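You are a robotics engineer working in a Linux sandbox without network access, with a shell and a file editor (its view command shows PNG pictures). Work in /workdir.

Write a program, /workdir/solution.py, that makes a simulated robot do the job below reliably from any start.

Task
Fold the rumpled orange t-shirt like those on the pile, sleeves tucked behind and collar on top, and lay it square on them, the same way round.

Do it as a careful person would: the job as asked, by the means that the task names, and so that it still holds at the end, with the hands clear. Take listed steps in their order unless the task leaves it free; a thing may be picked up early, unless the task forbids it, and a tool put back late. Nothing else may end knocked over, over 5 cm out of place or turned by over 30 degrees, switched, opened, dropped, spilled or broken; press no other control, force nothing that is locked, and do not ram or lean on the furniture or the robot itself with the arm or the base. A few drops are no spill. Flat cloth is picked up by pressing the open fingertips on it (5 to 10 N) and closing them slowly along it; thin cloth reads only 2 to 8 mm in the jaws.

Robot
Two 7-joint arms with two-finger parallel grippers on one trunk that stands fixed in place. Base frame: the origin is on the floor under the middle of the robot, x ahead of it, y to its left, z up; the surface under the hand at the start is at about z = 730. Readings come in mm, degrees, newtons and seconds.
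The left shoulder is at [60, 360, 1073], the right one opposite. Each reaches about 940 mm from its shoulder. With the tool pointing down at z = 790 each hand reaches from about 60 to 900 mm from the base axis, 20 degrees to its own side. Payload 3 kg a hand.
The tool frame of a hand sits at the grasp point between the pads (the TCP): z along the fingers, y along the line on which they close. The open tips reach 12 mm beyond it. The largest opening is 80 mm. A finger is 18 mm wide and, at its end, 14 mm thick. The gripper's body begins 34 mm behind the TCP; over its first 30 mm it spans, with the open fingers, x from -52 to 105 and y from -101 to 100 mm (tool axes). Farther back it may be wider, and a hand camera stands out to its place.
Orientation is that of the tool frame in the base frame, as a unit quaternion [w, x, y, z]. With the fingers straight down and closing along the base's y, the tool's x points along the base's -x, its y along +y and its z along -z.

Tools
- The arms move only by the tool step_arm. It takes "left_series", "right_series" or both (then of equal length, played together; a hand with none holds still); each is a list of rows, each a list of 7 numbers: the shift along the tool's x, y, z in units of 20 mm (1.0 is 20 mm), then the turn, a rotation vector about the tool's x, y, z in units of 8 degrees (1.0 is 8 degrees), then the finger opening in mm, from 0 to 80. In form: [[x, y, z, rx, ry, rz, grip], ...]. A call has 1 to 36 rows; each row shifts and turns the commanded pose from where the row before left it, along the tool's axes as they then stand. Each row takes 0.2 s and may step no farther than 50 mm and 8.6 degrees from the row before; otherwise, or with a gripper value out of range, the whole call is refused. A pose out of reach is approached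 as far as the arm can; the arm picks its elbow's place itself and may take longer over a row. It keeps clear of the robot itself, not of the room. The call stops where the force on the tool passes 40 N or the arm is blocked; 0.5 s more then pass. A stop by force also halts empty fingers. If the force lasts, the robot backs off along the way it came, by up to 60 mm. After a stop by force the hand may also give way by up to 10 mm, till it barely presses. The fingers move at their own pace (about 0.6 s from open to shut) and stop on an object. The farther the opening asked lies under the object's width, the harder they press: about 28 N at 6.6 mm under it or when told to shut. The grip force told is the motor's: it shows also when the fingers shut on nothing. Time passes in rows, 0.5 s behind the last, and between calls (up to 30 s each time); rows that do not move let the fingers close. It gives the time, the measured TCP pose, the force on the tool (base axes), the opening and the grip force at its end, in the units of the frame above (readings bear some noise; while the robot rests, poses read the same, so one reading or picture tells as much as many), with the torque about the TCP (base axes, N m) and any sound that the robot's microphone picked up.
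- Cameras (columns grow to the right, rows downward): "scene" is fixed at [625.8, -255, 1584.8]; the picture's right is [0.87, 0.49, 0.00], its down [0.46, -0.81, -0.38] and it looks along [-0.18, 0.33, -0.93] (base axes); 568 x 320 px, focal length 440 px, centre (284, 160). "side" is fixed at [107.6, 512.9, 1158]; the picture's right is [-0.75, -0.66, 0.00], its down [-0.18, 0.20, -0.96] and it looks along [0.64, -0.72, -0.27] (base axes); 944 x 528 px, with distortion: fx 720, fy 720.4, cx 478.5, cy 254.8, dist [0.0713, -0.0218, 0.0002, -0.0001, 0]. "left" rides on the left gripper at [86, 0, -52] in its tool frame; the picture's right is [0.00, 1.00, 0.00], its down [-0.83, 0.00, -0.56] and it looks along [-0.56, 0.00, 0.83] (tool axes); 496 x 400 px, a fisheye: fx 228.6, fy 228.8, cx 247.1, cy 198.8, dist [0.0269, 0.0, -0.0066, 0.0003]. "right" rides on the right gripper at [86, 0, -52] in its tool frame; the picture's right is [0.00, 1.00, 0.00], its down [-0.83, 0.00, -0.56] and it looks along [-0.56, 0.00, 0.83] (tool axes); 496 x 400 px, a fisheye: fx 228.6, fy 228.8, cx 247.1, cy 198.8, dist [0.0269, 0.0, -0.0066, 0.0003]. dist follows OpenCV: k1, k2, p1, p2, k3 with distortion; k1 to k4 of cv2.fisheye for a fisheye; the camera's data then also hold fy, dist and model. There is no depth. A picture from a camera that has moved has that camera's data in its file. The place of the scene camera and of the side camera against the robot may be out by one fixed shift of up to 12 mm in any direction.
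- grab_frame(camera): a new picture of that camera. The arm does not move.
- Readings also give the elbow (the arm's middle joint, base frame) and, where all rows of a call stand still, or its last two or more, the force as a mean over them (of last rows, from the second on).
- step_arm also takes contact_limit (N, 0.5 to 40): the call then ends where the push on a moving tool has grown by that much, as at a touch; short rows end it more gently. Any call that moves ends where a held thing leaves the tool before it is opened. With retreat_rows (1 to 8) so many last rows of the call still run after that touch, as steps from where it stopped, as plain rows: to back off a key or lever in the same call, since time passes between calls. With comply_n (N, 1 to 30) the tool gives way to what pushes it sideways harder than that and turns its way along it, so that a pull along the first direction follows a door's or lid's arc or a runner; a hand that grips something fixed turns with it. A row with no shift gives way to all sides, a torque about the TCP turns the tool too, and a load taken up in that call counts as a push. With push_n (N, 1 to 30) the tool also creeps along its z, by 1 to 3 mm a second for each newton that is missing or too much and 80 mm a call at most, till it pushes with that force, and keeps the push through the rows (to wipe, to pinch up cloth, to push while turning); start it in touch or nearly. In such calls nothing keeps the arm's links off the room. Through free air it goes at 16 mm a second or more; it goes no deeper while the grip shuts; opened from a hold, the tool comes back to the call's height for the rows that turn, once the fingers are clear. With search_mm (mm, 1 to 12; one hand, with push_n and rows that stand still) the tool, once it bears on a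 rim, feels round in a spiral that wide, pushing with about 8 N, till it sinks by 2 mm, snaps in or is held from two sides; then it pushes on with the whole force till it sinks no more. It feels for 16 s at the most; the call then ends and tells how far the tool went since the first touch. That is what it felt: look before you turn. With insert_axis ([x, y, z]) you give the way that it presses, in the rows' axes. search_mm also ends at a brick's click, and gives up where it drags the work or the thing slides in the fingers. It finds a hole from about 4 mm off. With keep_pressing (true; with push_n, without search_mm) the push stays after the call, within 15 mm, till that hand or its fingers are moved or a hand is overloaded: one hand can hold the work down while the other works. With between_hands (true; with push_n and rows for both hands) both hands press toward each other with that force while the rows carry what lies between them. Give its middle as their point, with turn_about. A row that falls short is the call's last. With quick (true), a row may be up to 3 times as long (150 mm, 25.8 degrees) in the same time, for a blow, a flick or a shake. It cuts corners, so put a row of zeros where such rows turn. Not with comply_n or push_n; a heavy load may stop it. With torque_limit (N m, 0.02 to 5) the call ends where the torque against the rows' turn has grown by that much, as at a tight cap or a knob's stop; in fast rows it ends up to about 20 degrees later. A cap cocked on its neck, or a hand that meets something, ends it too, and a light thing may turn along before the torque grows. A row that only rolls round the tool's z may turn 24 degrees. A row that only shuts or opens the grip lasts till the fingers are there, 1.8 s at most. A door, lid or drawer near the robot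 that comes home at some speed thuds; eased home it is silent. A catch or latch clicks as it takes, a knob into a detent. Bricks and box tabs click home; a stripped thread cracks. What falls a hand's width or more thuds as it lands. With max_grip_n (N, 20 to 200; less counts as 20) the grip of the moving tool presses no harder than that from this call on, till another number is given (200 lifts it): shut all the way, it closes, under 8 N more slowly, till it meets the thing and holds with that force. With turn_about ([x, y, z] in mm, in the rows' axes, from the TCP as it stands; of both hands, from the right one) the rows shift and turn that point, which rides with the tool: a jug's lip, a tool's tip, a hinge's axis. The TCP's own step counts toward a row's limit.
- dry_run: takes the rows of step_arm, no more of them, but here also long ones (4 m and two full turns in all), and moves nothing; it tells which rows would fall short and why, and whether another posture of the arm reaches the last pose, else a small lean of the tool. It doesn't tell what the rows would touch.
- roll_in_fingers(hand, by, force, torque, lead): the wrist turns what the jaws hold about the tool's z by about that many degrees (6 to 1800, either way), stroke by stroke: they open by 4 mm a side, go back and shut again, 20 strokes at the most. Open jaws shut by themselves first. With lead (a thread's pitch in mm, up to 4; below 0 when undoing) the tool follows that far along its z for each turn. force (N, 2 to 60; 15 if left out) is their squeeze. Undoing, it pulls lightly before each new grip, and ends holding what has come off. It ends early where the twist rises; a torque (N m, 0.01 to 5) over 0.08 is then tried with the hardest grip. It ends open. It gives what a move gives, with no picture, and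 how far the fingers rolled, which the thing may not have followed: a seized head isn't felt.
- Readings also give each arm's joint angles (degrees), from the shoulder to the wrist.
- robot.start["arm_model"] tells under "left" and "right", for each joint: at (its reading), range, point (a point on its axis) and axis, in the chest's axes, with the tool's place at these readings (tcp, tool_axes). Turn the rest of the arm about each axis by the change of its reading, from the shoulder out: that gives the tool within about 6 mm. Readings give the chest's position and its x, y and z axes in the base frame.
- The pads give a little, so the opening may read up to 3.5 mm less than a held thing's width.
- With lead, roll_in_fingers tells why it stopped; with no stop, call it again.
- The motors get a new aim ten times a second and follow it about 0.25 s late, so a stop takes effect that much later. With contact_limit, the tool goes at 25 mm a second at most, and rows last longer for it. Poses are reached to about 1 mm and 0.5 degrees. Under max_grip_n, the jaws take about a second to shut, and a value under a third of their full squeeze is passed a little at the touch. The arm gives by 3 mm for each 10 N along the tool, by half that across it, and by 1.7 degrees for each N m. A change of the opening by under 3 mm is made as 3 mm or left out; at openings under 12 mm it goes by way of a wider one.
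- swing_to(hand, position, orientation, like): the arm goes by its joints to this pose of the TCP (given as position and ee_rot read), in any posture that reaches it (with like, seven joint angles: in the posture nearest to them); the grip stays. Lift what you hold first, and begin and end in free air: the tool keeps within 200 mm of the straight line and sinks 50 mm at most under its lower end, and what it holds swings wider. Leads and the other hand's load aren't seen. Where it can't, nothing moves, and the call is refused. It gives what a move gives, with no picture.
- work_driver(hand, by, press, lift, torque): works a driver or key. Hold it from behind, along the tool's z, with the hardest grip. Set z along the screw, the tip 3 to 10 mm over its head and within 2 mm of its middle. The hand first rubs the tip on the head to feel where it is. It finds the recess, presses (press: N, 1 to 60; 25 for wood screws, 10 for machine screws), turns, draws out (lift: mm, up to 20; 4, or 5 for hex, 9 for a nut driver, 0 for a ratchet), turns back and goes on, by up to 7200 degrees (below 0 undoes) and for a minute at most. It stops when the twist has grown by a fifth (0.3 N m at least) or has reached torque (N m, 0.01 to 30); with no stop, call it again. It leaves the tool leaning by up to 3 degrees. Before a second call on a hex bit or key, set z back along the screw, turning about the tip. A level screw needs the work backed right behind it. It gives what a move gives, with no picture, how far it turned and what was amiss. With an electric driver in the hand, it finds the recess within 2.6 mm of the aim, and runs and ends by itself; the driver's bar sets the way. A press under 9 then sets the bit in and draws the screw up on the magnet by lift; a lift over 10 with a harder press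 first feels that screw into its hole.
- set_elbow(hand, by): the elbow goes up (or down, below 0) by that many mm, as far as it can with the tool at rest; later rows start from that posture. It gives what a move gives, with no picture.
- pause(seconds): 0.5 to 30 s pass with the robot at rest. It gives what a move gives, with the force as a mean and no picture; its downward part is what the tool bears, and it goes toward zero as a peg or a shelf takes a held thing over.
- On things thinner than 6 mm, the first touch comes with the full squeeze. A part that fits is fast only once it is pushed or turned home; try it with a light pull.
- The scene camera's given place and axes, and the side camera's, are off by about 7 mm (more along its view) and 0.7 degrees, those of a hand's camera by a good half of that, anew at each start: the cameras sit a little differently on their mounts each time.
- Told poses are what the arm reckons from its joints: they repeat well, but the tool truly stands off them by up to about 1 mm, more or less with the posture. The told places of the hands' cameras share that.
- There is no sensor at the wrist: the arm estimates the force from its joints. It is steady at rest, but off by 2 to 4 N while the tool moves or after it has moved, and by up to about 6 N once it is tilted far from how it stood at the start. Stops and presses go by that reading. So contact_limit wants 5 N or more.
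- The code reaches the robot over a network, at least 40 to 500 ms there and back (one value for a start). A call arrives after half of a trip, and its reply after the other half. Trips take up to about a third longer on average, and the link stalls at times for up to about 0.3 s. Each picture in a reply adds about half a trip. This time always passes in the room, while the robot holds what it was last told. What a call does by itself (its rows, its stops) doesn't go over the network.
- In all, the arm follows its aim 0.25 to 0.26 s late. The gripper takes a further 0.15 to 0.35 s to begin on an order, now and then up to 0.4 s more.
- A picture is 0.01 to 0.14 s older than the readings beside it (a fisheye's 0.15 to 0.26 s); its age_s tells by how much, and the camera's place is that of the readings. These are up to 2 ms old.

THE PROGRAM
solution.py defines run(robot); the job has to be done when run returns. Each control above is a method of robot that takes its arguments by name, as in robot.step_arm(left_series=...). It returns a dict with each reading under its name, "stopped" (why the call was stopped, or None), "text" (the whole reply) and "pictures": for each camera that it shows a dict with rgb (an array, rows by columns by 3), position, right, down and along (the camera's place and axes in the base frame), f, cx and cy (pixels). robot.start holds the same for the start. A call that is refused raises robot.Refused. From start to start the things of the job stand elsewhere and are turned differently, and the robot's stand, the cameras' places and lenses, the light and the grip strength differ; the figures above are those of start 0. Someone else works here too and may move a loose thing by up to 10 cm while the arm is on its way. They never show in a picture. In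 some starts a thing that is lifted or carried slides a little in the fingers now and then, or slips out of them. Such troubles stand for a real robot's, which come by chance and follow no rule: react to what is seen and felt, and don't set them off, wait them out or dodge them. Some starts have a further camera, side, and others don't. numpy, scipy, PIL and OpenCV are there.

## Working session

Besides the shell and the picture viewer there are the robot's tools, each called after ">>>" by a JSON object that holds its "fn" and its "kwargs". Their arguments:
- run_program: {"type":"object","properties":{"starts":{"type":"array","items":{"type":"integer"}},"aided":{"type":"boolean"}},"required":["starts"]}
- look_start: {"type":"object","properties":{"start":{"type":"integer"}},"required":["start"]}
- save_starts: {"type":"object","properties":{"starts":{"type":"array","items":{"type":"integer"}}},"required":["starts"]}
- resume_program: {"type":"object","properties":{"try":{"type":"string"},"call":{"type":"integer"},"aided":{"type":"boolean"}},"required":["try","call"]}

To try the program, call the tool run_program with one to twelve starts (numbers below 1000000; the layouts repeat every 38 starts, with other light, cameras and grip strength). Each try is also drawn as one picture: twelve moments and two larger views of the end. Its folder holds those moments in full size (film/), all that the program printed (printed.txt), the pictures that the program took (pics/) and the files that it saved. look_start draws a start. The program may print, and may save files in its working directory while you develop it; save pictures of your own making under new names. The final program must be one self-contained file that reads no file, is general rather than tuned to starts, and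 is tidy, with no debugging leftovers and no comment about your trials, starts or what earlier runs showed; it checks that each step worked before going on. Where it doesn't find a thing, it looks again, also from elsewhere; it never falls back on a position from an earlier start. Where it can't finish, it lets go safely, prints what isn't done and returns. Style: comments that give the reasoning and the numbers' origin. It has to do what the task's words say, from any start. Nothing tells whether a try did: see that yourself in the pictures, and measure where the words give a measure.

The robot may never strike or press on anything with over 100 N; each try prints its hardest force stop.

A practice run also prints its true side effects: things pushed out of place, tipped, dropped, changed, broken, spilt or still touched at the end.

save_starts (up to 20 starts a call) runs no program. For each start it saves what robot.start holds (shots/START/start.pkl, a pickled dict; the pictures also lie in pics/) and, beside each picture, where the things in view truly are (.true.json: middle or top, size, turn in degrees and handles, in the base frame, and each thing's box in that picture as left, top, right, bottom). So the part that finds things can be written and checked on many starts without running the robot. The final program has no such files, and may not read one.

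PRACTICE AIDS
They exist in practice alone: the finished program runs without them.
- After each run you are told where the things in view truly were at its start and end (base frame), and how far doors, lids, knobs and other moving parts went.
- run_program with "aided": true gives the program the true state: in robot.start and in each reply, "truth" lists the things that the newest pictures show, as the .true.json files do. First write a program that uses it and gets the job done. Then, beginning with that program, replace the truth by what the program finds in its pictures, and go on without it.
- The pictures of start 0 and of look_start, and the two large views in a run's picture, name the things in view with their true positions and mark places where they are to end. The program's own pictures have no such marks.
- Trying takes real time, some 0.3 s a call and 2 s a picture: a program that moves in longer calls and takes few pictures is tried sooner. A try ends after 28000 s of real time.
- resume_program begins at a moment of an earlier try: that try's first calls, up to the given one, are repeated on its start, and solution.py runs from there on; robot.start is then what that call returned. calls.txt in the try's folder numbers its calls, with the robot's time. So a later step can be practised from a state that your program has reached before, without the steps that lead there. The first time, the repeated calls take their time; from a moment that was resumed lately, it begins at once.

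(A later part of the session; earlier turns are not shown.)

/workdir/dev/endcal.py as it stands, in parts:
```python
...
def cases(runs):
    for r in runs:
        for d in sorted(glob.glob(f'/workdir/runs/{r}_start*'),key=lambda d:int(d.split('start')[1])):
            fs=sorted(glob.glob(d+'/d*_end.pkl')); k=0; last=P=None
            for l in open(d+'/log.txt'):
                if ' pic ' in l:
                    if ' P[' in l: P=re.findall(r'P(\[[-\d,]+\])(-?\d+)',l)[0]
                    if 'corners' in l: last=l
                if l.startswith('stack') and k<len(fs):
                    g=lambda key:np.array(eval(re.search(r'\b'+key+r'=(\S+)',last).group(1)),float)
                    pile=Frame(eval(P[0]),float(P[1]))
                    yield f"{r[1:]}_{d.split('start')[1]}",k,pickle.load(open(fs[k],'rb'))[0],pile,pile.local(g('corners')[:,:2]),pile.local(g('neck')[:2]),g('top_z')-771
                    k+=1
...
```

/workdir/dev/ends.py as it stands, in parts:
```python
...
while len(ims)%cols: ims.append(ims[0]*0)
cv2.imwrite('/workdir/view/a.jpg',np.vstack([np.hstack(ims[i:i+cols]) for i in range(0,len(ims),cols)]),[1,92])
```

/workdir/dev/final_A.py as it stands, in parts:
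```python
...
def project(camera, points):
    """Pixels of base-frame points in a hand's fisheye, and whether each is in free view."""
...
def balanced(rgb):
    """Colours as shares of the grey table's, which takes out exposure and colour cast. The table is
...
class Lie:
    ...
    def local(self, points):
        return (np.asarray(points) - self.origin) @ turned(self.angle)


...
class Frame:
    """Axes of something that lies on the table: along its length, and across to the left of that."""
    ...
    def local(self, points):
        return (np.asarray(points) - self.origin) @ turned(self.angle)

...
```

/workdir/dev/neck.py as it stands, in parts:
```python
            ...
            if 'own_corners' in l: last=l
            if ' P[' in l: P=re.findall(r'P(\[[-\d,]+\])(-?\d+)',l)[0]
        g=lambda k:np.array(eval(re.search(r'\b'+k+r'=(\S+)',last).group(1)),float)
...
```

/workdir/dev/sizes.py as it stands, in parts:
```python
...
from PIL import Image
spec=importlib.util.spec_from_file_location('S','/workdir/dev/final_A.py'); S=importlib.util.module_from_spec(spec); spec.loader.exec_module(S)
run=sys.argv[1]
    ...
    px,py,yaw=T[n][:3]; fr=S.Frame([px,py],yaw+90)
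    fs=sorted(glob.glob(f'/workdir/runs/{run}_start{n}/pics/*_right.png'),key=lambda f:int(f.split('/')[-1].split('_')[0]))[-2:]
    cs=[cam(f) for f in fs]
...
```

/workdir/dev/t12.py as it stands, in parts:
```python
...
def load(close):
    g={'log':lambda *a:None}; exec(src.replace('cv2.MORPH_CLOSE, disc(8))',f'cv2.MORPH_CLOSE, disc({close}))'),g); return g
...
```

>>> {"fn": "run_program", "kwargs": {"starts": [79,80,85,90,92,94,95,96,105,108,88,101], "aided": true}}

```text
start 79: the program ran to its end; ended at 654 s after 280 calls; force stops 0; side effects: none; picture: runs/033_start79/film.png
truly, at the start (base frame, mm): orange t-shirt middle [551.0, -83.0, 756.0], its own corners (two of the hem, then the upper outer ends) [[493.0, -95.0, 736.0], [527.0, -54.0, 732.0], [554.0, -118.0, 731.0], [578.0, 61.0, 737.0]], the middle of its top edge [598.0, -53.0, 732.0], 20% lying open; folded orange t-shirt middle [583.0, -421.0, 761.0], turned -72.0 degrees; folded orange t-shirt middle [585.0, -422.0, 740.0], turned -74.0 degrees
truly, at the end (base frame, mm): orange t-shirt middle [567.0, -426.0, 786.0], its own corners (two of the hem, then the upper outer ends) [[620.0, -324.0, 777.0], [668.0, -476.0, 777.0], [619.0, -364.0, 794.0], [583.0, -365.0, 784.0]], the middle of its top edge [693.0, -383.0, 773.0], 29% lying open; folded orange t-shirt middle [583.0, -421.0, 761.0], turned -72.0 degrees; folded orange t-shirt middle [585.0, -422.0, 740.0], turned -74.0 degrees
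Setback: the shirt is not neat: it is too wide
The shirt lies folded on the pile.

start 80: the program ran to its end; ended at 298 s after 141 calls; force stops 0; side effects: none; picture: runs/033_start80/film.png
truly, at the start (base frame, mm): orange t-shirt middle [594.0, -147.0, 756.0], its own corners (two of the hem, then the upper outer ends) [[535.0, -154.0, 736.0], [574.0, -116.0, 732.0], [594.0, -182.0, 731.0], [634.0, -7.0, 737.0]], the middle of its top edge [644.0, -122.0, 732.0], 20% lying open; folded orange t-shirt middle [672.0, -410.0, 761.0], turned -108.0 degrees; folded orange t-shirt middle [667.0, -417.0, 740.0], turned -111.0 degrees
truly, at the end (base frame, mm): orange t-shirt middle [664.0, -408.0, 784.0], its own corners (two of the hem, then the upper outer ends) [[768.0, -359.0, 775.0], [719.0, -525.0, 773.0], [721.0, -384.0, 796.0], [695.0, -375.0, 793.0]], the middle of its top edge [788.0, -449.0, 768.0], 30% lying open; folded orange t-shirt middle [670.0, -409.0, 761.0], turned -108.0 degrees; folded orange t-shirt middle [674.0, -418.0, 740.0], turned -109.0 degrees
The shirt lies folded on the pile.

start 85: the program ran to its end; ended at 296 s after 141 calls; force stops 0; side effects: none; picture: runs/033_start85/film.png
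truly, at the start (base frame, mm): orange t-shirt middle [545.0, 66.0, 756.0], its own corners (two of the hem, then the upper outer ends) [[488.0, 49.0, 736.0], [519.0, 93.0, 732.0], [551.0, 32.0, 731.0], [558.0, 212.0, 737.0]], the middle of its top edge [589.0, 101.0, 732.0], 21% lying open; folded orange t-shirt middle [682.0, -355.0, 761.0], turned -95.0 degrees; folded orange t-shirt middle [679.0, -369.0, 740.0], turned -98.0 degrees; wash basket middle [895.0, 510.0, 795.0], turned -90.0 degrees
truly, at the end (base frame, mm): orange t-shirt middle [663.0, -349.0, 786.0], its own corners (two of the hem, then the upper outer ends) [[757.0, -299.0, 780.0], [755.0, -446.0, 773.0], [719.0, -307.0, 798.0], [700.0, -312.0, 790.0]], the middle of its top edge [787.0, -355.0, 776.0], 27% lying open; folded orange t-shirt middle [678.0, -362.0, 761.0], turned -95.0 degrees; folded orange t-shirt middle [681.0, -370.0, 740.0], turned -96.0 degrees
The shirt lies folded on the pile.

start 90: the program ran to its end; ended at 1360 s after 633 calls; force stops 0; side effects: none; picture: runs/033_start90/film.png
truly, at the start (base frame, mm): orange t-shirt middle [551.0, -117.0, 756.0], its own corners (two of the hem, then the upper outer ends) [[496.0, -138.0, 736.0], [524.0, -92.0, 732.0], [560.0, -151.0, 731.0], [555.0, 29.0, 737.0]], the middle of its top edge [593.0, -80.0, 732.0], 20% lying open; folded orange t-shirt middle [490.0, -420.0, 761.0], turned -98.0 degrees; folded orange t-shirt middle [486.0, -435.0, 740.0], turned -101.0 degrees; wash basket middle [795.0, 410.0, 795.0], turned -90.0 degrees
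truly, at the end (base frame, mm): orange t-shirt middle [489.0, -436.0, 785.0], its own corners (two of the hem, then the upper outer ends) [[546.0, -396.0, 779.0], [552.0, -562.0, 750.0], [542.0, -447.0, 801.0], [559.0, -354.0, 778.0]], the middle of its top edge [606.0, -451.0, 773.0], 29% lying open; folded orange t-shirt middle [493.0, -426.0, 761.0], turned -99.0 degrees; folded orange t-shirt middle [490.0, -436.0, 740.0], turned -100.0 degrees
Setback: the fold came out crooked
Setback: the shirt is not neat: it is creased
Setback: the fold came out crooked
Setback: the shirt is not neat: it is too wide
Not done: the shirt does not lie folded on the pile.

start 92: the program ran to its end; ended at 276 s after 134 calls; force stops 0; side effects: none; picture: runs/033_start92/film.png
truly, at the start (base frame, mm): orange t-shirt middle [721.0, -154.0, 756.0], its own corners (two of the hem, then the upper outer ends) [[661.0, -153.0, 736.0], [704.0, -121.0, 732.0], [716.0, -189.0, 731.0], [779.0, -20.0, 737.0]], the middle of its top edge [773.0, -136.0, 732.0], 20% lying open; folded orange t-shirt middle [568.0, -424.0, 761.0], turned -89.0 degrees; folded orange t-shirt middle [566.0, -433.0, 740.0], turned -92.0 degrees
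truly, at the end (base frame, mm): orange t-shirt middle [558.0, -426.0, 786.0], its own corners (two of the hem, then the upper outer ends) [[635.0, -356.0, 777.0], [662.0, -497.0, 780.0], [606.0, -377.0, 802.0], [594.0, -383.0, 793.0]], the middle of its top edge [689.0, -423.0, 773.0], 28% lying open; folded orange t-shirt middle [574.0, -425.0, 761.0], turned -88.0 degrees; folded orange t-shirt middle [574.0, -429.0, 740.0], turned -90.0 degrees
The shirt lies folded on the pile.

start 94: the program ran to its end; ended at 1195 s after 456 calls; force stops 0; side effects: none; picture: runs/033_start94/film.png
truly, at the start (base frame, mm): orange t-shirt middle [537.0, -193.0, 756.0], its own corners (two of the hem, then the upper outer ends) [[485.0, -224.0, 736.0], [505.0, -174.0, 732.0], [551.0, -225.0, 731.0], [515.0, -49.0, 737.0]], the middle of its top edge [571.0, -150.0, 732.0], 20% lying open; folded orange t-shirt middle [482.0, -465.0, 761.0], turned -112.0 degrees; folded orange t-shirt middle [477.0, -469.0, 740.0], turned -114.0 degrees
truly, at the end (base frame, mm): orange t-shirt middle [516.0, -455.0, 789.0], its own corners (two of the hem, then the upper outer ends) [[590.0, -443.0, 788.0], [589.0, -580.0, 772.0], [565.0, -424.0, 813.0], [574.0, -452.0, 796.0]], the middle of its top edge [604.0, -490.0, 773.0], 26% lying open; folded orange t-shirt middle [510.0, -462.0, 761.0], turned -113.0 degrees; folded orange t-shirt middle [507.0, -462.0, 740.0], turned -112.0 degrees
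Setback: the shirt is not neat: its collar is off the middle
Setback: the shirt is not neat: it is too wide
Not done: the shirt does not lie folded on the pile.

start 95: the program ran to its end; ended at 936 s after 373 calls; force stops 0; side effects: none; picture: runs/033_start95/film.png
truly, at the start (base frame, mm): orange t-shirt middle [670.0, -47.0, 756.0], its own corners (two of the hem, then the upper outer ends) [[610.0, -46.0, 736.0], [654.0, -14.0, 732.0], [665.0, -82.0, 731.0], [729.0, 86.0, 737.0]], the middle of its top edge [722.0, -29.0, 732.0], 20% lying open; folded orange t-shirt middle [733.0, -364.0, 761.0], turned -78.0 degrees; folded orange t-shirt middle [735.0, -365.0, 740.0], turned -80.0 degrees
truly, at the end (base frame, mm): orange t-shirt middle [741.0, -365.0, 785.0], its own corners (two of the hem, then the upper outer ends) [[785.0, -292.0, 779.0], [875.0, -465.0, 769.0], [791.0, -333.0, 793.0], [784.0, -317.0, 778.0]], the middle of its top edge [860.0, -328.0, 773.0], 30% lying open; folded orange t-shirt middle [753.0, -365.0, 761.0], turned -76.0 degrees; folded orange t-shirt middle [754.0, -363.0, 740.0], turned -77.0 degrees
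Setback: the shirt is not neat: it is creased
The shirt lies folded on the pile.

start 96: the program ran to its end; ended at 289 s after 142 calls; force stops 0; side effects: none; picture: runs/033_start96/film.png
truly, at the start (base frame, mm): orange t-shirt middle [610.0, 20.0, 756.0], its own corners (two of the hem, then the upper outer ends) [[551.0, 11.0, 736.0], [588.0, 50.0, 732.0], [611.0, -15.0, 731.0], [645.0, 162.0, 737.0]], the middle of its top edge [658.0, 47.0, 732.0], 20% lying open; folded orange t-shirt middle [638.0, -348.0, 761.0], turned -93.0 degrees; folded orange t-shirt middle [636.0, -359.0, 740.0], turned -95.0 degrees
truly, at the end (base frame, mm): orange t-shirt middle [616.0, -347.0, 786.0], its own corners (two of the hem, then the upper outer ends) [[692.0, -295.0, 774.0], [689.0, -436.0, 773.0], [678.0, -315.0, 791.0], [664.0, -324.0, 779.0]], the middle of its top edge [749.0, -344.0, 773.0], 29% lying open; folded orange t-shirt middle [635.0, -349.0, 761.0], turned -92.0 degrees; folded orange t-shirt middle [638.0, -356.0, 740.0], turned -93.0 degrees
The shirt lies folded on the pile.

start 105: the program ran to its end; ended at 1070 s after 434 calls; force stops 0; side effects: none; picture: runs/033_start105/film.png
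truly, at the start (base frame, mm): orange t-shirt middle [447.0, -42.0, 756.0], its own corners (two of the hem, then the upper outer ends) [[395.0, -71.0, 736.0], [417.0, -22.0, 732.0], [461.0, -75.0, 731.0], [432.0, 103.0, 737.0]], the middle of its top edge [484.0, 0.0, 732.0], 20% lying open; wash basket middle [795.0, 410.0, 795.0], turned -90.0 degrees; folded orange t-shirt middle [580.0, -500.0, 761.0], turned -101.0 degrees
truly, at the end (base frame, mm): orange t-shirt middle [583.0, -474.0, 786.0], its own corners (two of the hem, then the upper outer ends) [[677.0, -434.0, 774.0], [654.0, -564.0, 773.0], [657.0, -462.0, 794.0], [622.0, -452.0, 778.0]], the middle of its top edge [710.0, -494.0, 773.0], 29% lying open; folded orange t-shirt middle [596.0, -486.0, 761.0], turned -100.0 degrees; folded orange t-shirt middle [598.0, -497.0, 740.0], turned -100.0 degrees
Setback: the shirt is not neat: it is too wide
The shirt lies folded on the pile.

start 108: the program ran to its end; ended at 939 s after 419 calls; force stops 1, the hardest at 40 N; side effects: none; picture: runs/033_start108/film.png
truly, at the start (base frame, mm): orange t-shirt middle [623.0, -114.0, 756.0], its own corners (two of the hem, then the upper outer ends) [[574.0, -148.0, 736.0], [590.0, -96.0, 732.0], [640.0, -145.0, 731.0], [592.0, 29.0, 737.0]], the middle of its top edge [655.0, -68.0, 732.0], 20% lying open; folded orange t-shirt middle [718.0, -432.0, 761.0], turned -117.0 degrees; folded orange t-shirt middle [713.0, -433.0, 740.0], turned -120.0 degrees
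truly, at the end (base frame, mm): orange t-shirt middle [697.0, -411.0, 783.0], its own corners (two of the hem, then the upper outer ends) [[808.0, -406.0, 781.0], [788.0, -515.0, 781.0], [762.0, -385.0, 785.0], [738.0, -385.0, 777.0]], the middle of its top edge [818.0, -430.0, 779.0], 29% lying open; folded orange t-shirt middle [698.0, -421.0, 761.0], turned -104.0 degrees; folded orange t-shirt middle [702.0, -427.0, 740.0], turned -105.0 degrees
Setback: the shirt's print does not show on top
The shirt lies folded on the pile.

start 88: the program ran to its end; ended at 292 s after 150 calls; force stops 0; side effects: none; picture: runs/033_start88/film.png
truly, at the start (base frame, mm): orange t-shirt middle [574.0, -166.0, 756.0], its own corners (two of the hem, then the upper outer ends) [[522.0, -196.0, 736.0], [542.0, -146.0, 732.0], [588.0, -198.0, 731.0], [554.0, -22.0, 737.0]], the middle of its top edge [609.0, -123.0, 732.0], 20% lying open; folded orange t-shirt middle [707.0, -437.0, 761.0], turned -100.0 degrees; folded orange t-shirt middle [704.0, -451.0, 740.0], turned -102.0 degrees
truly, at the end (base frame, mm): orange t-shirt middle [685.0, -423.0, 785.0], its own corners (two of the hem, then the upper outer ends) [[785.0, -364.0, 775.0], [769.0, -504.0, 775.0], [746.0, -416.0, 793.0], [710.0, -393.0, 781.0]], the middle of its top edge [812.0, -443.0, 773.0], 29% lying open; folded orange t-shirt middle [709.0, -426.0, 761.0], turned -100.0 degrees; folded orange t-shirt middle [710.0, -439.0, 740.0], turned -100.0 degrees
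The shirt lies folded on the pile.

start 101: the program ran to its end; ended at 271 s after 133 calls; force stops 0; side effects: none; picture: runs/033_start101/film.png
truly, at the start (base frame, mm): orange t-shirt middle [467.0, -1.0, 756.0], its own corners (two of the hem, then the upper outer ends) [[425.0, -45.0, 736.0], [431.0, 9.0, 732.0], [489.0, -28.0, 731.0], [407.0, 132.0, 737.0]], the middle of its top edge [488.0, 50.0, 732.0], 20% lying open; folded orange t-shirt middle [459.0, -276.0, 761.0], turned -118.0 degrees; folded orange t-shirt middle [454.0, -278.0, 740.0], turned -121.0 degrees
truly, at the end (base frame, mm): orange t-shirt middle [456.0, -275.0, 786.0], its own corners (two of the hem, then the upper outer ends) [[558.0, -233.0, 780.0], [494.0, -390.0, 773.0], [529.0, -269.0, 793.0], [525.0, -257.0, 791.0]], the middle of its top edge [572.0, -333.0, 770.0], 30% lying open; folded orange t-shirt middle [461.0, -278.0, 761.0], turned -118.0 degrees; folded orange t-shirt middle [457.0, -277.0, 740.0], turned -119.0 degrees
The shirt lies folded on the pile.
```

```bash
cd /workdir; for d in runs/033_*; do echo "== $d $(head -1 $d/log.txt | cut -c1-12)"; grep -E "^(folded|stack|TROUBLE|variant|EXC|shove trouble)" $d/log.txt | cut -c1-150; done
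```

```text
== runs/033_start101 start 4538 /
folded [390. 209.] 93.8 length 473 widths [203, 202, 205, 203, 202, 201, 198]
folded [399. 129.] 97.3 length 236 widths [211, 201, 201, 201, 205, 209, 214]
folded [399. 128.] 97.4 length 235 widths [212, 201, 201, 199, 203, 207, 213]
variant carry half 92 free 199 skew 5
stack over [ 9. 10.] neck [125.  -3.] angle 1.2 [9.5, 6.0, 8.5, 3.0, 15.2, 1.2, 3.7, 80.0] False 0.69
stack over [11.  8.] neck [127.  -1.] angle 1.1 [11.1, 5.0, 8.0, 0.6, 17.4, 1.1, 3.8, 40.0] False 0.79
== runs/033_start105 start 6429 /
folded [388. 132.] 95.1 length 465 widths [206, 202, 206, 206, 203, 204, 208]
folded [388. 127.] 95.7 length 226 widths [202, 209, 208, 205, 207, 207, 215]
folded [388. 127.] 95.9 length 226 widths [203, 209, 208, 206, 208, 207, 215]
variant carry half 88 free 191 skew -4
stack over [ 4. 15.] neck [120.  26.] angle 3.8 [14.9, 16.0, 10.5, 26.3, 9.7, 3.8, 2.7, 472.0] True 1.25
variant again half 88 mid 4 19 start -114 free 196 skew 3
stack over [ 2. 20.] neck [111.  18.] angle 2.3 [19.6, 26.0, 12.5, 17.8, 1.0, 2.3, 2.0, 332.0] True 1.04
TROUBLE the shirt is not neat: it is too wide ['run', 'work', '_c', 'check_stack']
folded [383. 128.] 93.8 length 465 widths [199, 199, 208, 208, 205, 205, 206]
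folded [382. 120.] 95.6 length 226 widths [212, 206, 204, 204, 204, 202, 208]
folded [382. 120.] 95.6 length 225 widths [210, 206, 204, 203, 204, 202, 206]
variant carry half 91 free 192 skew 2
stack over [8. 3.] neck [111.  13.] angle 1.2 [7.9, 2.0, 6.0, 13.1, 0.8, 1.2, 2.3, 600.0] False 0.62
stack over [5. 2.] neck [110.  13.] angle 1.3 [5.2, 2.0, 7.0, 13.1, 0.2, 1.3, 3.2, 536.0] False 0.62
== runs/033_start108 start 6644 /
folded [506. 148.] 90.6 length 466 widths [189, 195, 199, 203, 199, 195, 201]
folded [512. 215.] 90.6 length 225 widths [205, 203, 205, 203, 205, 205, 207]
folded [513. 215.] 90.3 length 227 widths [205, 203, 203, 205, 205, 203, 205]
variant carry half 88 free 194 skew -4
TROUBLE the shirt's print does not show on top ['run', 'work', '_c', 'check_stack', 'look_at_stack', '__init__']
folded [519. 144.] 92.4 length 473 widths [205, 210, 209, 209, 203, 199, 195]
folded [521. 224.] 98.0 length 232 widths [204, 212, 208, 210, 213, 214, 216]
folded [521. 224.] 97.1 length 232 widths [193, 211, 210, 210, 214, 214, 218]
variant carry half 83 free 194 skew -4
stack over [17. 10.] neck [93. 34.] angle 0.2 [17.1, 8.0, 3.5, 33.6, 16.8, 0.2, 5.4, 1112.0] True 1.6
variant again half 91 mid 13 25 start -128 free 183 skew 12
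stack over [ 9. 21.] neck [108.  15.] angle -3.2 [21.0, 14.0, 9.0, 15.0, 1.8, 3.2, 3.4, 36.0] False 0.84
shove trouble stopped in row 14 (right hand): the force on the tool passed its limit at 40 N (the readings are from after the stop); the commanded pos
stack over [ 9. 18.] neck [108.  19.] angle -2.0 [17.8, 11.0, 8.5, 18.8, 1.8, 2.0, 4.0, 12.0] True 0.89
== runs/033_start79 start 5649 /
folded [434. 124.] 94.9 length 476 widths [211, 212, 212, 198, 195, 198, 198]
folded [423. 171.] 102.3 length 248 widths [215, 218, 201, 195, 193, 193, 217]
folded [423. 171.] 102.4 length 248 widths [216, 216, 201, 197, 193, 200, 216]
variant carry half 94 free 211 skew 10
stack over [18. 14.] neck [121.   6.] angle 2.9 [18.1, 26.0, 14.0, 6.0, 11.3, 2.9, 2.4, 300.0] False 1.04
TROUBLE the shirt is not neat: it is too wide ['run', 'work', '_c', 'check_stack']
folded [432. 120.] 96.0 length 478 widths [207, 215, 215, 203, 196, 198, 200]
folded [424. 159.] 103.1 length 238 widths [210, 199, 195, 193, 193, 196, 213]
folded [423. 159.] 103.4 length 240 widths [209, 199, 193, 191, 191, 197, 213]
variant carry half 91 free 202 skew 6
stack over [20. 14.] neck [115.   1.] angle 3.4 [19.8, 13.0, 12.5, 0.7, 5.2, 3.4, 1.3, 172.0] False 0.83
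== runs/033_start80 start 5202 /
folded [474. 131.] 94.1 length 473 widths [203, 208, 208, 208, 205, 205, 204]
folded [470. 182.] 97.7 length 237 widths [212, 207, 206, 205, 207, 206, 209]
folded [470. 181.] 96.9 length 236 widths [213, 208, 207, 206, 207, 207, 209]
variant carry half 92 free 203 skew 1
stack over [ 6. 16.] neck [127.  -9.] angle -0.3 [15.6, 11.0, 11.0, 8.9, 17.1, 0.3, 4.0, 60.0] False 0.78
stack over [ 5. 16.] neck [126.  -8.] angle -0.3 [15.6, 8.0, 9.5, 8.1, 16.2, 0.3, 3.8, 80.0] False 0.74
== runs/033_start85 start 6230 /
folded [471. 136.] 93.7 length 463 widths [197, 200, 207, 205, 202, 203, 206]
folded [472. 173.] 92.9 length 228 widths [201, 205, 206, 204, 206, 202, 207]
folded [472. 173.] 92.9 length 228 widths [201, 205, 206, 203, 203, 201, 207]
variant carry half 86 free 188 skew -7
stack over [ 3. 14.] neck [114.  14.] angle 3.1 [14.2, 17.0, 6.0, 14.5, 3.7, 3.1, 3.7, 588.0] False 0.69
stack over [3. 9.] neck [112.  16.] angle 2.7 [9.4, 9.0, 9.0, 15.8, 1.9, 2.7, 4.3, 724.0] False 0.77
== runs/033_start88 start 6188 /
folded [466. 130.] 93.3 length 475 widths [207, 206, 208, 202, 200, 198, 196]
folded [460. 185.] 96.0 length 235 widths [211, 205, 205, 203, 201, 203, 209]
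folded [460. 185.] 96.5 length 235 widths [210, 205, 201, 201, 198, 203, 209]
variant carry half 91 free 202 skew 1
stack over [15.  6.] neck [108.   8.] angle 1.5 [15.3, 8.0, 11.0, 8.0, 1.7, 1.5, 1.4, 328.0] False 0.73
stack over [12.  5.] neck [104.  10.] angle 3.2 [12.3, 3.0, 8.0, 10.4, 5.9, 3.2, 1.5, 448.0] False 0.53
== runs/033_start90 start 6764 /
folded [394. 116.] 91.5 length 494 widths [203, 211, 211, 215, 213, 215, 211]
folded [387. 134.] 94.5 length 265 widths [222, 221, 222, 220, 217, 217, 218]
TROUBLE the fold came out crooked ['run', 'work', 'folded', '__init__']
folded [398. 121.] 91.7 length 486 widths [215, 219, 223, 213, 206, 211, 211]
folded [394. 132.] 94.1 length 251 widths [218, 214, 216, 216, 218, 220, 220]
folded [393. 132.] 94.2 length 252 widths [218, 214, 216, 216, 220, 220, 220]
variant carry half 95 free 218 skew 1
stack over [23. 27.] neck [ 95. -16.] angle 3.1 [26.7, 17.0, 8.0, 15.8, 15.0, 3.1, 4.9, 388.0] True 1.07
variant again half 92 mid -14 -26 start -128 free 185 skew -4
stack over [14. 21.] neck [106.  13.] angle 6.3 [20.8, 36.0, 13.0, 12.6, 4.4, 6.3, 5.0, 2352.0] True 1.96
TROUBLE the shirt is not neat: it is creased ['run', 'work', '_c', 'check_stack']
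folded [395. 113.] 91.6 length 496 widths [199, 205, 209, 213, 213, 214, 213]
TROUBLE the fold came out crooked ['run', 'work', 'folded', '__init__']
folded [402. 133.] 93.4 length 484 widths [213, 221, 221, 213, 201, 201, 197]
folded [404. 128.] 96.2 length 253 widths [229, 227, 228, 226, 224, 216, 218]
folded [404. 129.] 96.5 length 253 widths [228, 227, 229, 225, 222, 216, 218]
variant carry half 100 free 219 skew 2
stack over [25. 21.] neck [ 98. -20.] angle 4.4 [25.0, 19.0, 9.5, 20.1, 12.4, 4.4, 5.0, 464.0] True 1.0
variant again half 98 mid -10 -26 start -128 free 188 skew 10
stack over [ 1. 22.] neck [103. -11.] angle 3.6 [22.5, 43.0, 13.5, 11.2, 7.0, 3.6, 3.1, 400.0] True 1.72
TROUBLE the shirt is not neat: it is too wide ['run', 'work', '_c', 'check_stack']
== runs/033_start92 start 5716 /
folded [529. 149.] 93.0 length 472 widths [199, 197, 204, 201, 201, 197, 195]
folded [532. 229.] 97.9 length 241 widths [191, 191, 193, 191, 192, 195, 201]
folded [533. 229.] 97.5 length 240 widths [191, 192, 193, 193, 195, 197, 203]
variant carry half 81 free 207 skew 3
stack over [10.  1.] neck [113.  -5.] angle 1.9 [9.7, -4.0, 5.0, 4.7, 2.8, 1.9, 2.8, 60.0] False 0.51
stack over [12. -1.] neck [111.  -4.] angle 1.9 [11.7, -2.0, 5.0, 4.5, 1.4, 1.9, 2.5, 16.0] False 0.47
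== runs/033_start94 start 4934 /
folded [372. 128.] 93.2 length 479 widths [191, 194, 199, 201, 199, 193, 196]
folded [377. 124.] 94.7 length 232 widths [210, 210, 206, 204, 202, 203, 202]
folded [377. 124.] 94.9 length 232 widths [212, 210, 206, 201, 202, 204, 202]
variant carry half 92 free 197 skew 0
stack over [25. 28.] neck [86. 29.] angle 3.0 [28.3, 33.0, 22.0, 29.2, 24.1, 3.0, 3.2, 200.0] True 1.47
variant again half 86 mid 2 3 start -128 free 176 skew -3
stack over [ 2. 24.] neck [102.  32.] angle 4.9 [24.3, 33.0, 19.0, 32.3, 7.6, 4.9, 2.5, 124.0] True 1.54
TROUBLE the shirt is not neat: its collar is off the middle ['run', 'work', '_c', 'check_stack']
folded [370. 125.] 90.6 length 472 widths [195, 205, 207, 207, 201, 199, 201]
folded [371. 123.] 91.7 length 238 widths [209, 205, 203, 203, 203, 201, 205]
folded [371. 123.] 91.6 length 238 widths [209, 205, 205, 204, 203, 201, 205]
variant carry half 91 free 197 skew 3
stack over [26. 13.] neck [80. 20.] angle -0.4 [25.6, 14.0, 13.5, 19.9, 29.9, 0.4, 8.5, 1504.0] True 1.55
variant again half 89 mid 10 4 start -128 free 170 skew 3
stack over [-2. 23.] neck [105.  12.] angle -0.3 [22.8, 27.0, 14.5, 11.6, 4.8, 0.3, 3.2, 408.0] True 1.08
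TROUBLE the shirt is not neat: it is too wide ['run', 'work', '_c', 'check_stack']
== runs/033_start95 start 5005 /
folded [515. 142.] 94.2 length 478 widths [200, 200, 203, 201, 197, 196, 196]
folded [511. 220.] 98.2 length 245 widths [203, 200, 195, 197, 198, 199, 204]
folded [511. 220.] 98.2 length 245 widths [203, 199, 197, 197, 199, 199, 203]
variant carry half 87 free 211 skew 3
stack over [18. 22.] neck [110.  -5.] angle 1.2 [22.2, 12.0, 13.5, 5.0, 0.5, 1.2, 3.4, 328.0] True 0.9
variant again half 84 mid -10 -16 start -128 free 200 skew -6
stack over [ 9. 13.] neck [112.  10.] angle 3.4 [13.1, 16.0, 13.0, 10.3, 1.5, 3.4, 2.9, 1252.0] True 1.04
TROUBLE the shirt is not neat: it is creased ['run', 'work', '_c', 'check_stack']
folded [521. 138.] 94.3 length 484 widths [207, 210, 210, 210, 202, 195, 193]
folded [509. 229.] 98.2 length 257 widths [209, 210, 207, 204, 201, 203, 214]
folded [510. 229.] 98.1 length 256 widths [210, 209, 210, 204, 203, 202, 214]
variant carry half 91 free 221 skew 6
stack over [24. 18.] neck [102.   8.] angle -0.4 [24.0, 27.0, 14.0, 8.1, 8.1, 0.4, 1.5, 236.0] True 1.08
variant again half 90 mid -6 -8 start -128 free 192 skew -6
stack over [-0. 15.] neck [108.  18.] angle -0.2 [15.2, 20.0, 10.5, 17.7, 2.0, 0.2, 1.9, 176.0] True 0.84
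stack over [ 2. 14.] neck [107.  19.] angle 0.2 [13.7, 18.0, 10.0, 19.3, 2.6, 0.2, 1.7, 200.0] True 0.92
== runs/033_start96 start 5694 /
folded [518. 146.] 91.9 length 480 widths [201, 201, 205, 207, 208, 203, 201]
folded [520. 221.] 95.4 length 248 widths [206, 203, 204, 206, 203, 204, 202]
folded [519. 220.] 95.5 length 244 widths [206, 204, 205, 204, 204, 206, 202]
variant carry half 89 free 212 skew 1
stack over [19.  8.] neck [116.  11.] angle 3.1 [18.7, 3.0, 5.0, 11.4, 6.2, 3.1, 1.5, 136.0] False 0.75
stack over [16.  7.] neck [114.  11.] angle 2.0 [16.2, 3.0, 8.0, 11.1, 4.4, 2.0, 2.0, 320.0] False 0.65
```

```bash
cd /workdir; cat > dev/stacks.py <<'EOF'
"stacks.py RUN starts [cols] [scale]: every look at the stack, in the true frame of the pile, with true corners and neck"
import sys,glob,re,os,pickle,numpy as np,cv2,importlib.util
spec=importlib.util.spec_from_file_location('S','/workdir/dev/final_A.py'); S=importlib.util.module_from_spec(spec); spec.loader.exec_module(S)
run=sys.argv[1]; starts=sys.argv[2].split(','); cols=int(sys.argv[3]) if len(sys.argv)>3 else 5; sc=float(sys.argv[4]) if len(sys.argv)>4 else 0.8; H=170; ims=[]
for n in starts:
    d=f'/workdir/runs/{run}_start{n}/'; L=open(d+'log.txt').read().split('\n')
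    looks=[]; pic=None; pile=None
    for l in L:
        if ' pic ' in l and 'corners' in l: pic=l
        if ' pic ' in l and 'P[' in l: pile=re.findall(r'P(\[[-\d,]+\])(-?\d+)',l)[0]
        if l.startswith('stack') or ('TROUBLE' in l and 'print does not' in l): looks.append((pic,pile,l))
    ends=sorted(f for f in os.listdir(d) if f.endswith('_end.pkl')); sides=sorted(f for f in os.listdir(d) if f.endswith('_side.pkl'))
    for (pic,pile,l),fe,fs in zip(looks,ends,sides):
        g=lambda k:np.array(eval(re.search(r'\b'+k+r'=(\S+)',pic).group(1)),float)
        fr=S.Frame(eval(pile[0]),float(pile[1])); cs=[pickle.load(open(d+f,'rb'))[0] for f in (fe,fs)]
        a=np.arange(H,-H,-1/sc); A,B=np.meshgrid(a,a,indexing='ij'); xy=fr.origin+A[...,None]*fr.along+B[...,None]*fr.across
        G=np.dstack([xy,np.full(A.shape,786.)]).astype(np.float32); two=[]
        for c in cs:
            u,v,_=S.project(c,G); two.append(np.clip(cv2.remap(S.balanced(c['rgb']),u.astype(np.float32),v.astype(np.float32),cv2.INTER_CUBIC)*235,0,255).astype(np.uint8)[:,:,::-1])
        im=np.where((B>70)[...,None],two[1],two[0]).copy()
        P=lambda s,t:(int(round((H-t)*sc)),int(round((H-s)*sc)))
        for m,col in ((0,(255,255,255)),(25,(255,0,0))): cv2.rectangle(im,P(122+m,107.5+m),P(-122-m,-107.5-m),col,1)
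        C=fr.local(g('corners')[:,:2]); nk=fr.local(g('neck')[:2])
        for p in C: cv2.circle(im,P(*p),3,(0,0,255),-1)
        cv2.circle(im,P(*nk),3,(0,255,0),-1)
        cv2.putText(im,f'{n} {fe[:3]} {fr.origin.astype(int)} {int(fr.angle)}',(2,12),0,0.45,(0,100,0),2); ims.append(im)
        C=C[np.argsort(np.arctan2(C[:,1],C[:,0]))]
        print(n,fe[:3],'pile',fr.origin.astype(int),int(fr.angle),'corners',str(C.round().astype(int).tolist()).replace(' ',''),'neck',nk.round().astype(int),'top',g('top_z')-771,'|',l[l.find('neck'):][:16])
while len(ims)%cols: ims.append(ims[0]*0)
cv2.imwrite('/workdir/view/a.jpg',np.vstack([np.hstack(ims[i:i+cols]) for i in range(0,len(ims),cols)]),[1,90])
EOF
python3 dev/stacks.py 033 94,90,108,79,95 5 0.85
```

```text
94 d10 pile [ 550 -307] -20 corners [[-132,-95],[77,-137],[80,113],[-142,105]] neck [92 22] top 33.0 | neck [86. 29.] a
94 d12 pile [ 549 -307] -19 corners [[-106,-98],[115,-119],[98,116],[-101,107]] neck [109  23] top 37.0 | neck [102.  32.]
94 d39 pile [ 569 -285] -21 corners [[-143,-80],[44,-120],[69,102],[-136,115]] neck [75  7] top 37.0 | neck [80. 20.] a
94 d41 pile [ 571 -291] -23 corners [[-99,-93],[103,-116],[84,124],[-89,104]] neck [98 11] top 51.0 | neck [105.  12.]
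90 d24 pile [ 490 -420] -8 corners [[-142,-114],[66,-130],[69,91],[-138,91]] neck [ 93 -12] top 38.0 | neck [ 95. -16.]
90 d26 pile [ 491 -419] -10 corners [[-97,-97],[99,-100],[59,135],[-106,101]] neck [115  22] top 68.0 | neck [106.  13.]
90 d54 pile [ 499 -379] -9 corners [[-146,-128],[88,-113],[71,84],[-138,90]] neck [108 -16] top 36.0 | neck [ 98. -20.]
90 d56 pile [ 499 -379] -9 corners [[-118,-123],[89,-122],[69,114],[-82,100]] neck [115  -7] top 42.0 | neck [103. -11.]
108 d10 pile [ 619 -196] -23 corners [[-136,-84],[48,-118],[73,119],[-133,111]] neck [91 28] top 36.0 | ]
108 d33 pile [ 592 -223] -11 corners [[-136,-91],[86,-75],[85,113],[-134,116]] neck [93 28] top 33.0 | neck [93. 34.] a
108 d35 pile [ 588 -232] -12 corners [[-117,-88],[94,-117],[109,108],[-106,117]] neck [118  19] top 35.0 | neck [108.  15.]
108 d37 pile [ 698 -421] -14 corners [[-115,-89],[97,-115],[109,109],[-107,109]] neck [119  20] top 35.0 | neck [108.  19.]
79 d10 pile [ 583 -421] 18 corners [[-109,-113],[114,-95],[104,111],[-126,97]] neck [122   8] top 36.0 | neck [121.   6.]
79 d28 pile [ 583 -421] 18 corners [[-110,-106],[107,-99],[95,103],[-125,85]] neck [116   2] top 40.0 | neck [115.   1.]
95 d10 pile [ 704 -225] 13 corners [[-115,-112],[99,-114],[96,95],[-138,78]] neck [110  -3] top 44.0 | neck [110.  -5.]
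95 d12 pile [ 704 -225] 13 corners [[-111,-102],[102,-111],[97,116],[-131,88]] neck [119  10] top 39.0 | neck [112.  10.]
95 d29 pile [ 715 -225] 13 corners [[-135,-105],[96,-114],[106,85],[-141,95]] neck [108   0] top 32.0 | neck [102.   8.]
95 d31 pile [ 716 -223] 13 corners [[-107,-103],[94,-127],[91,114],[-114,104]] neck [112  13] top 37.0 | neck [108.  18.]
95 d33 pile [ 753 -365] 14 corners [[-108,-103],[94,-127],[92,111],[-114,103]] neck [113  10] top 37.0 | neck [107.  19.]
```

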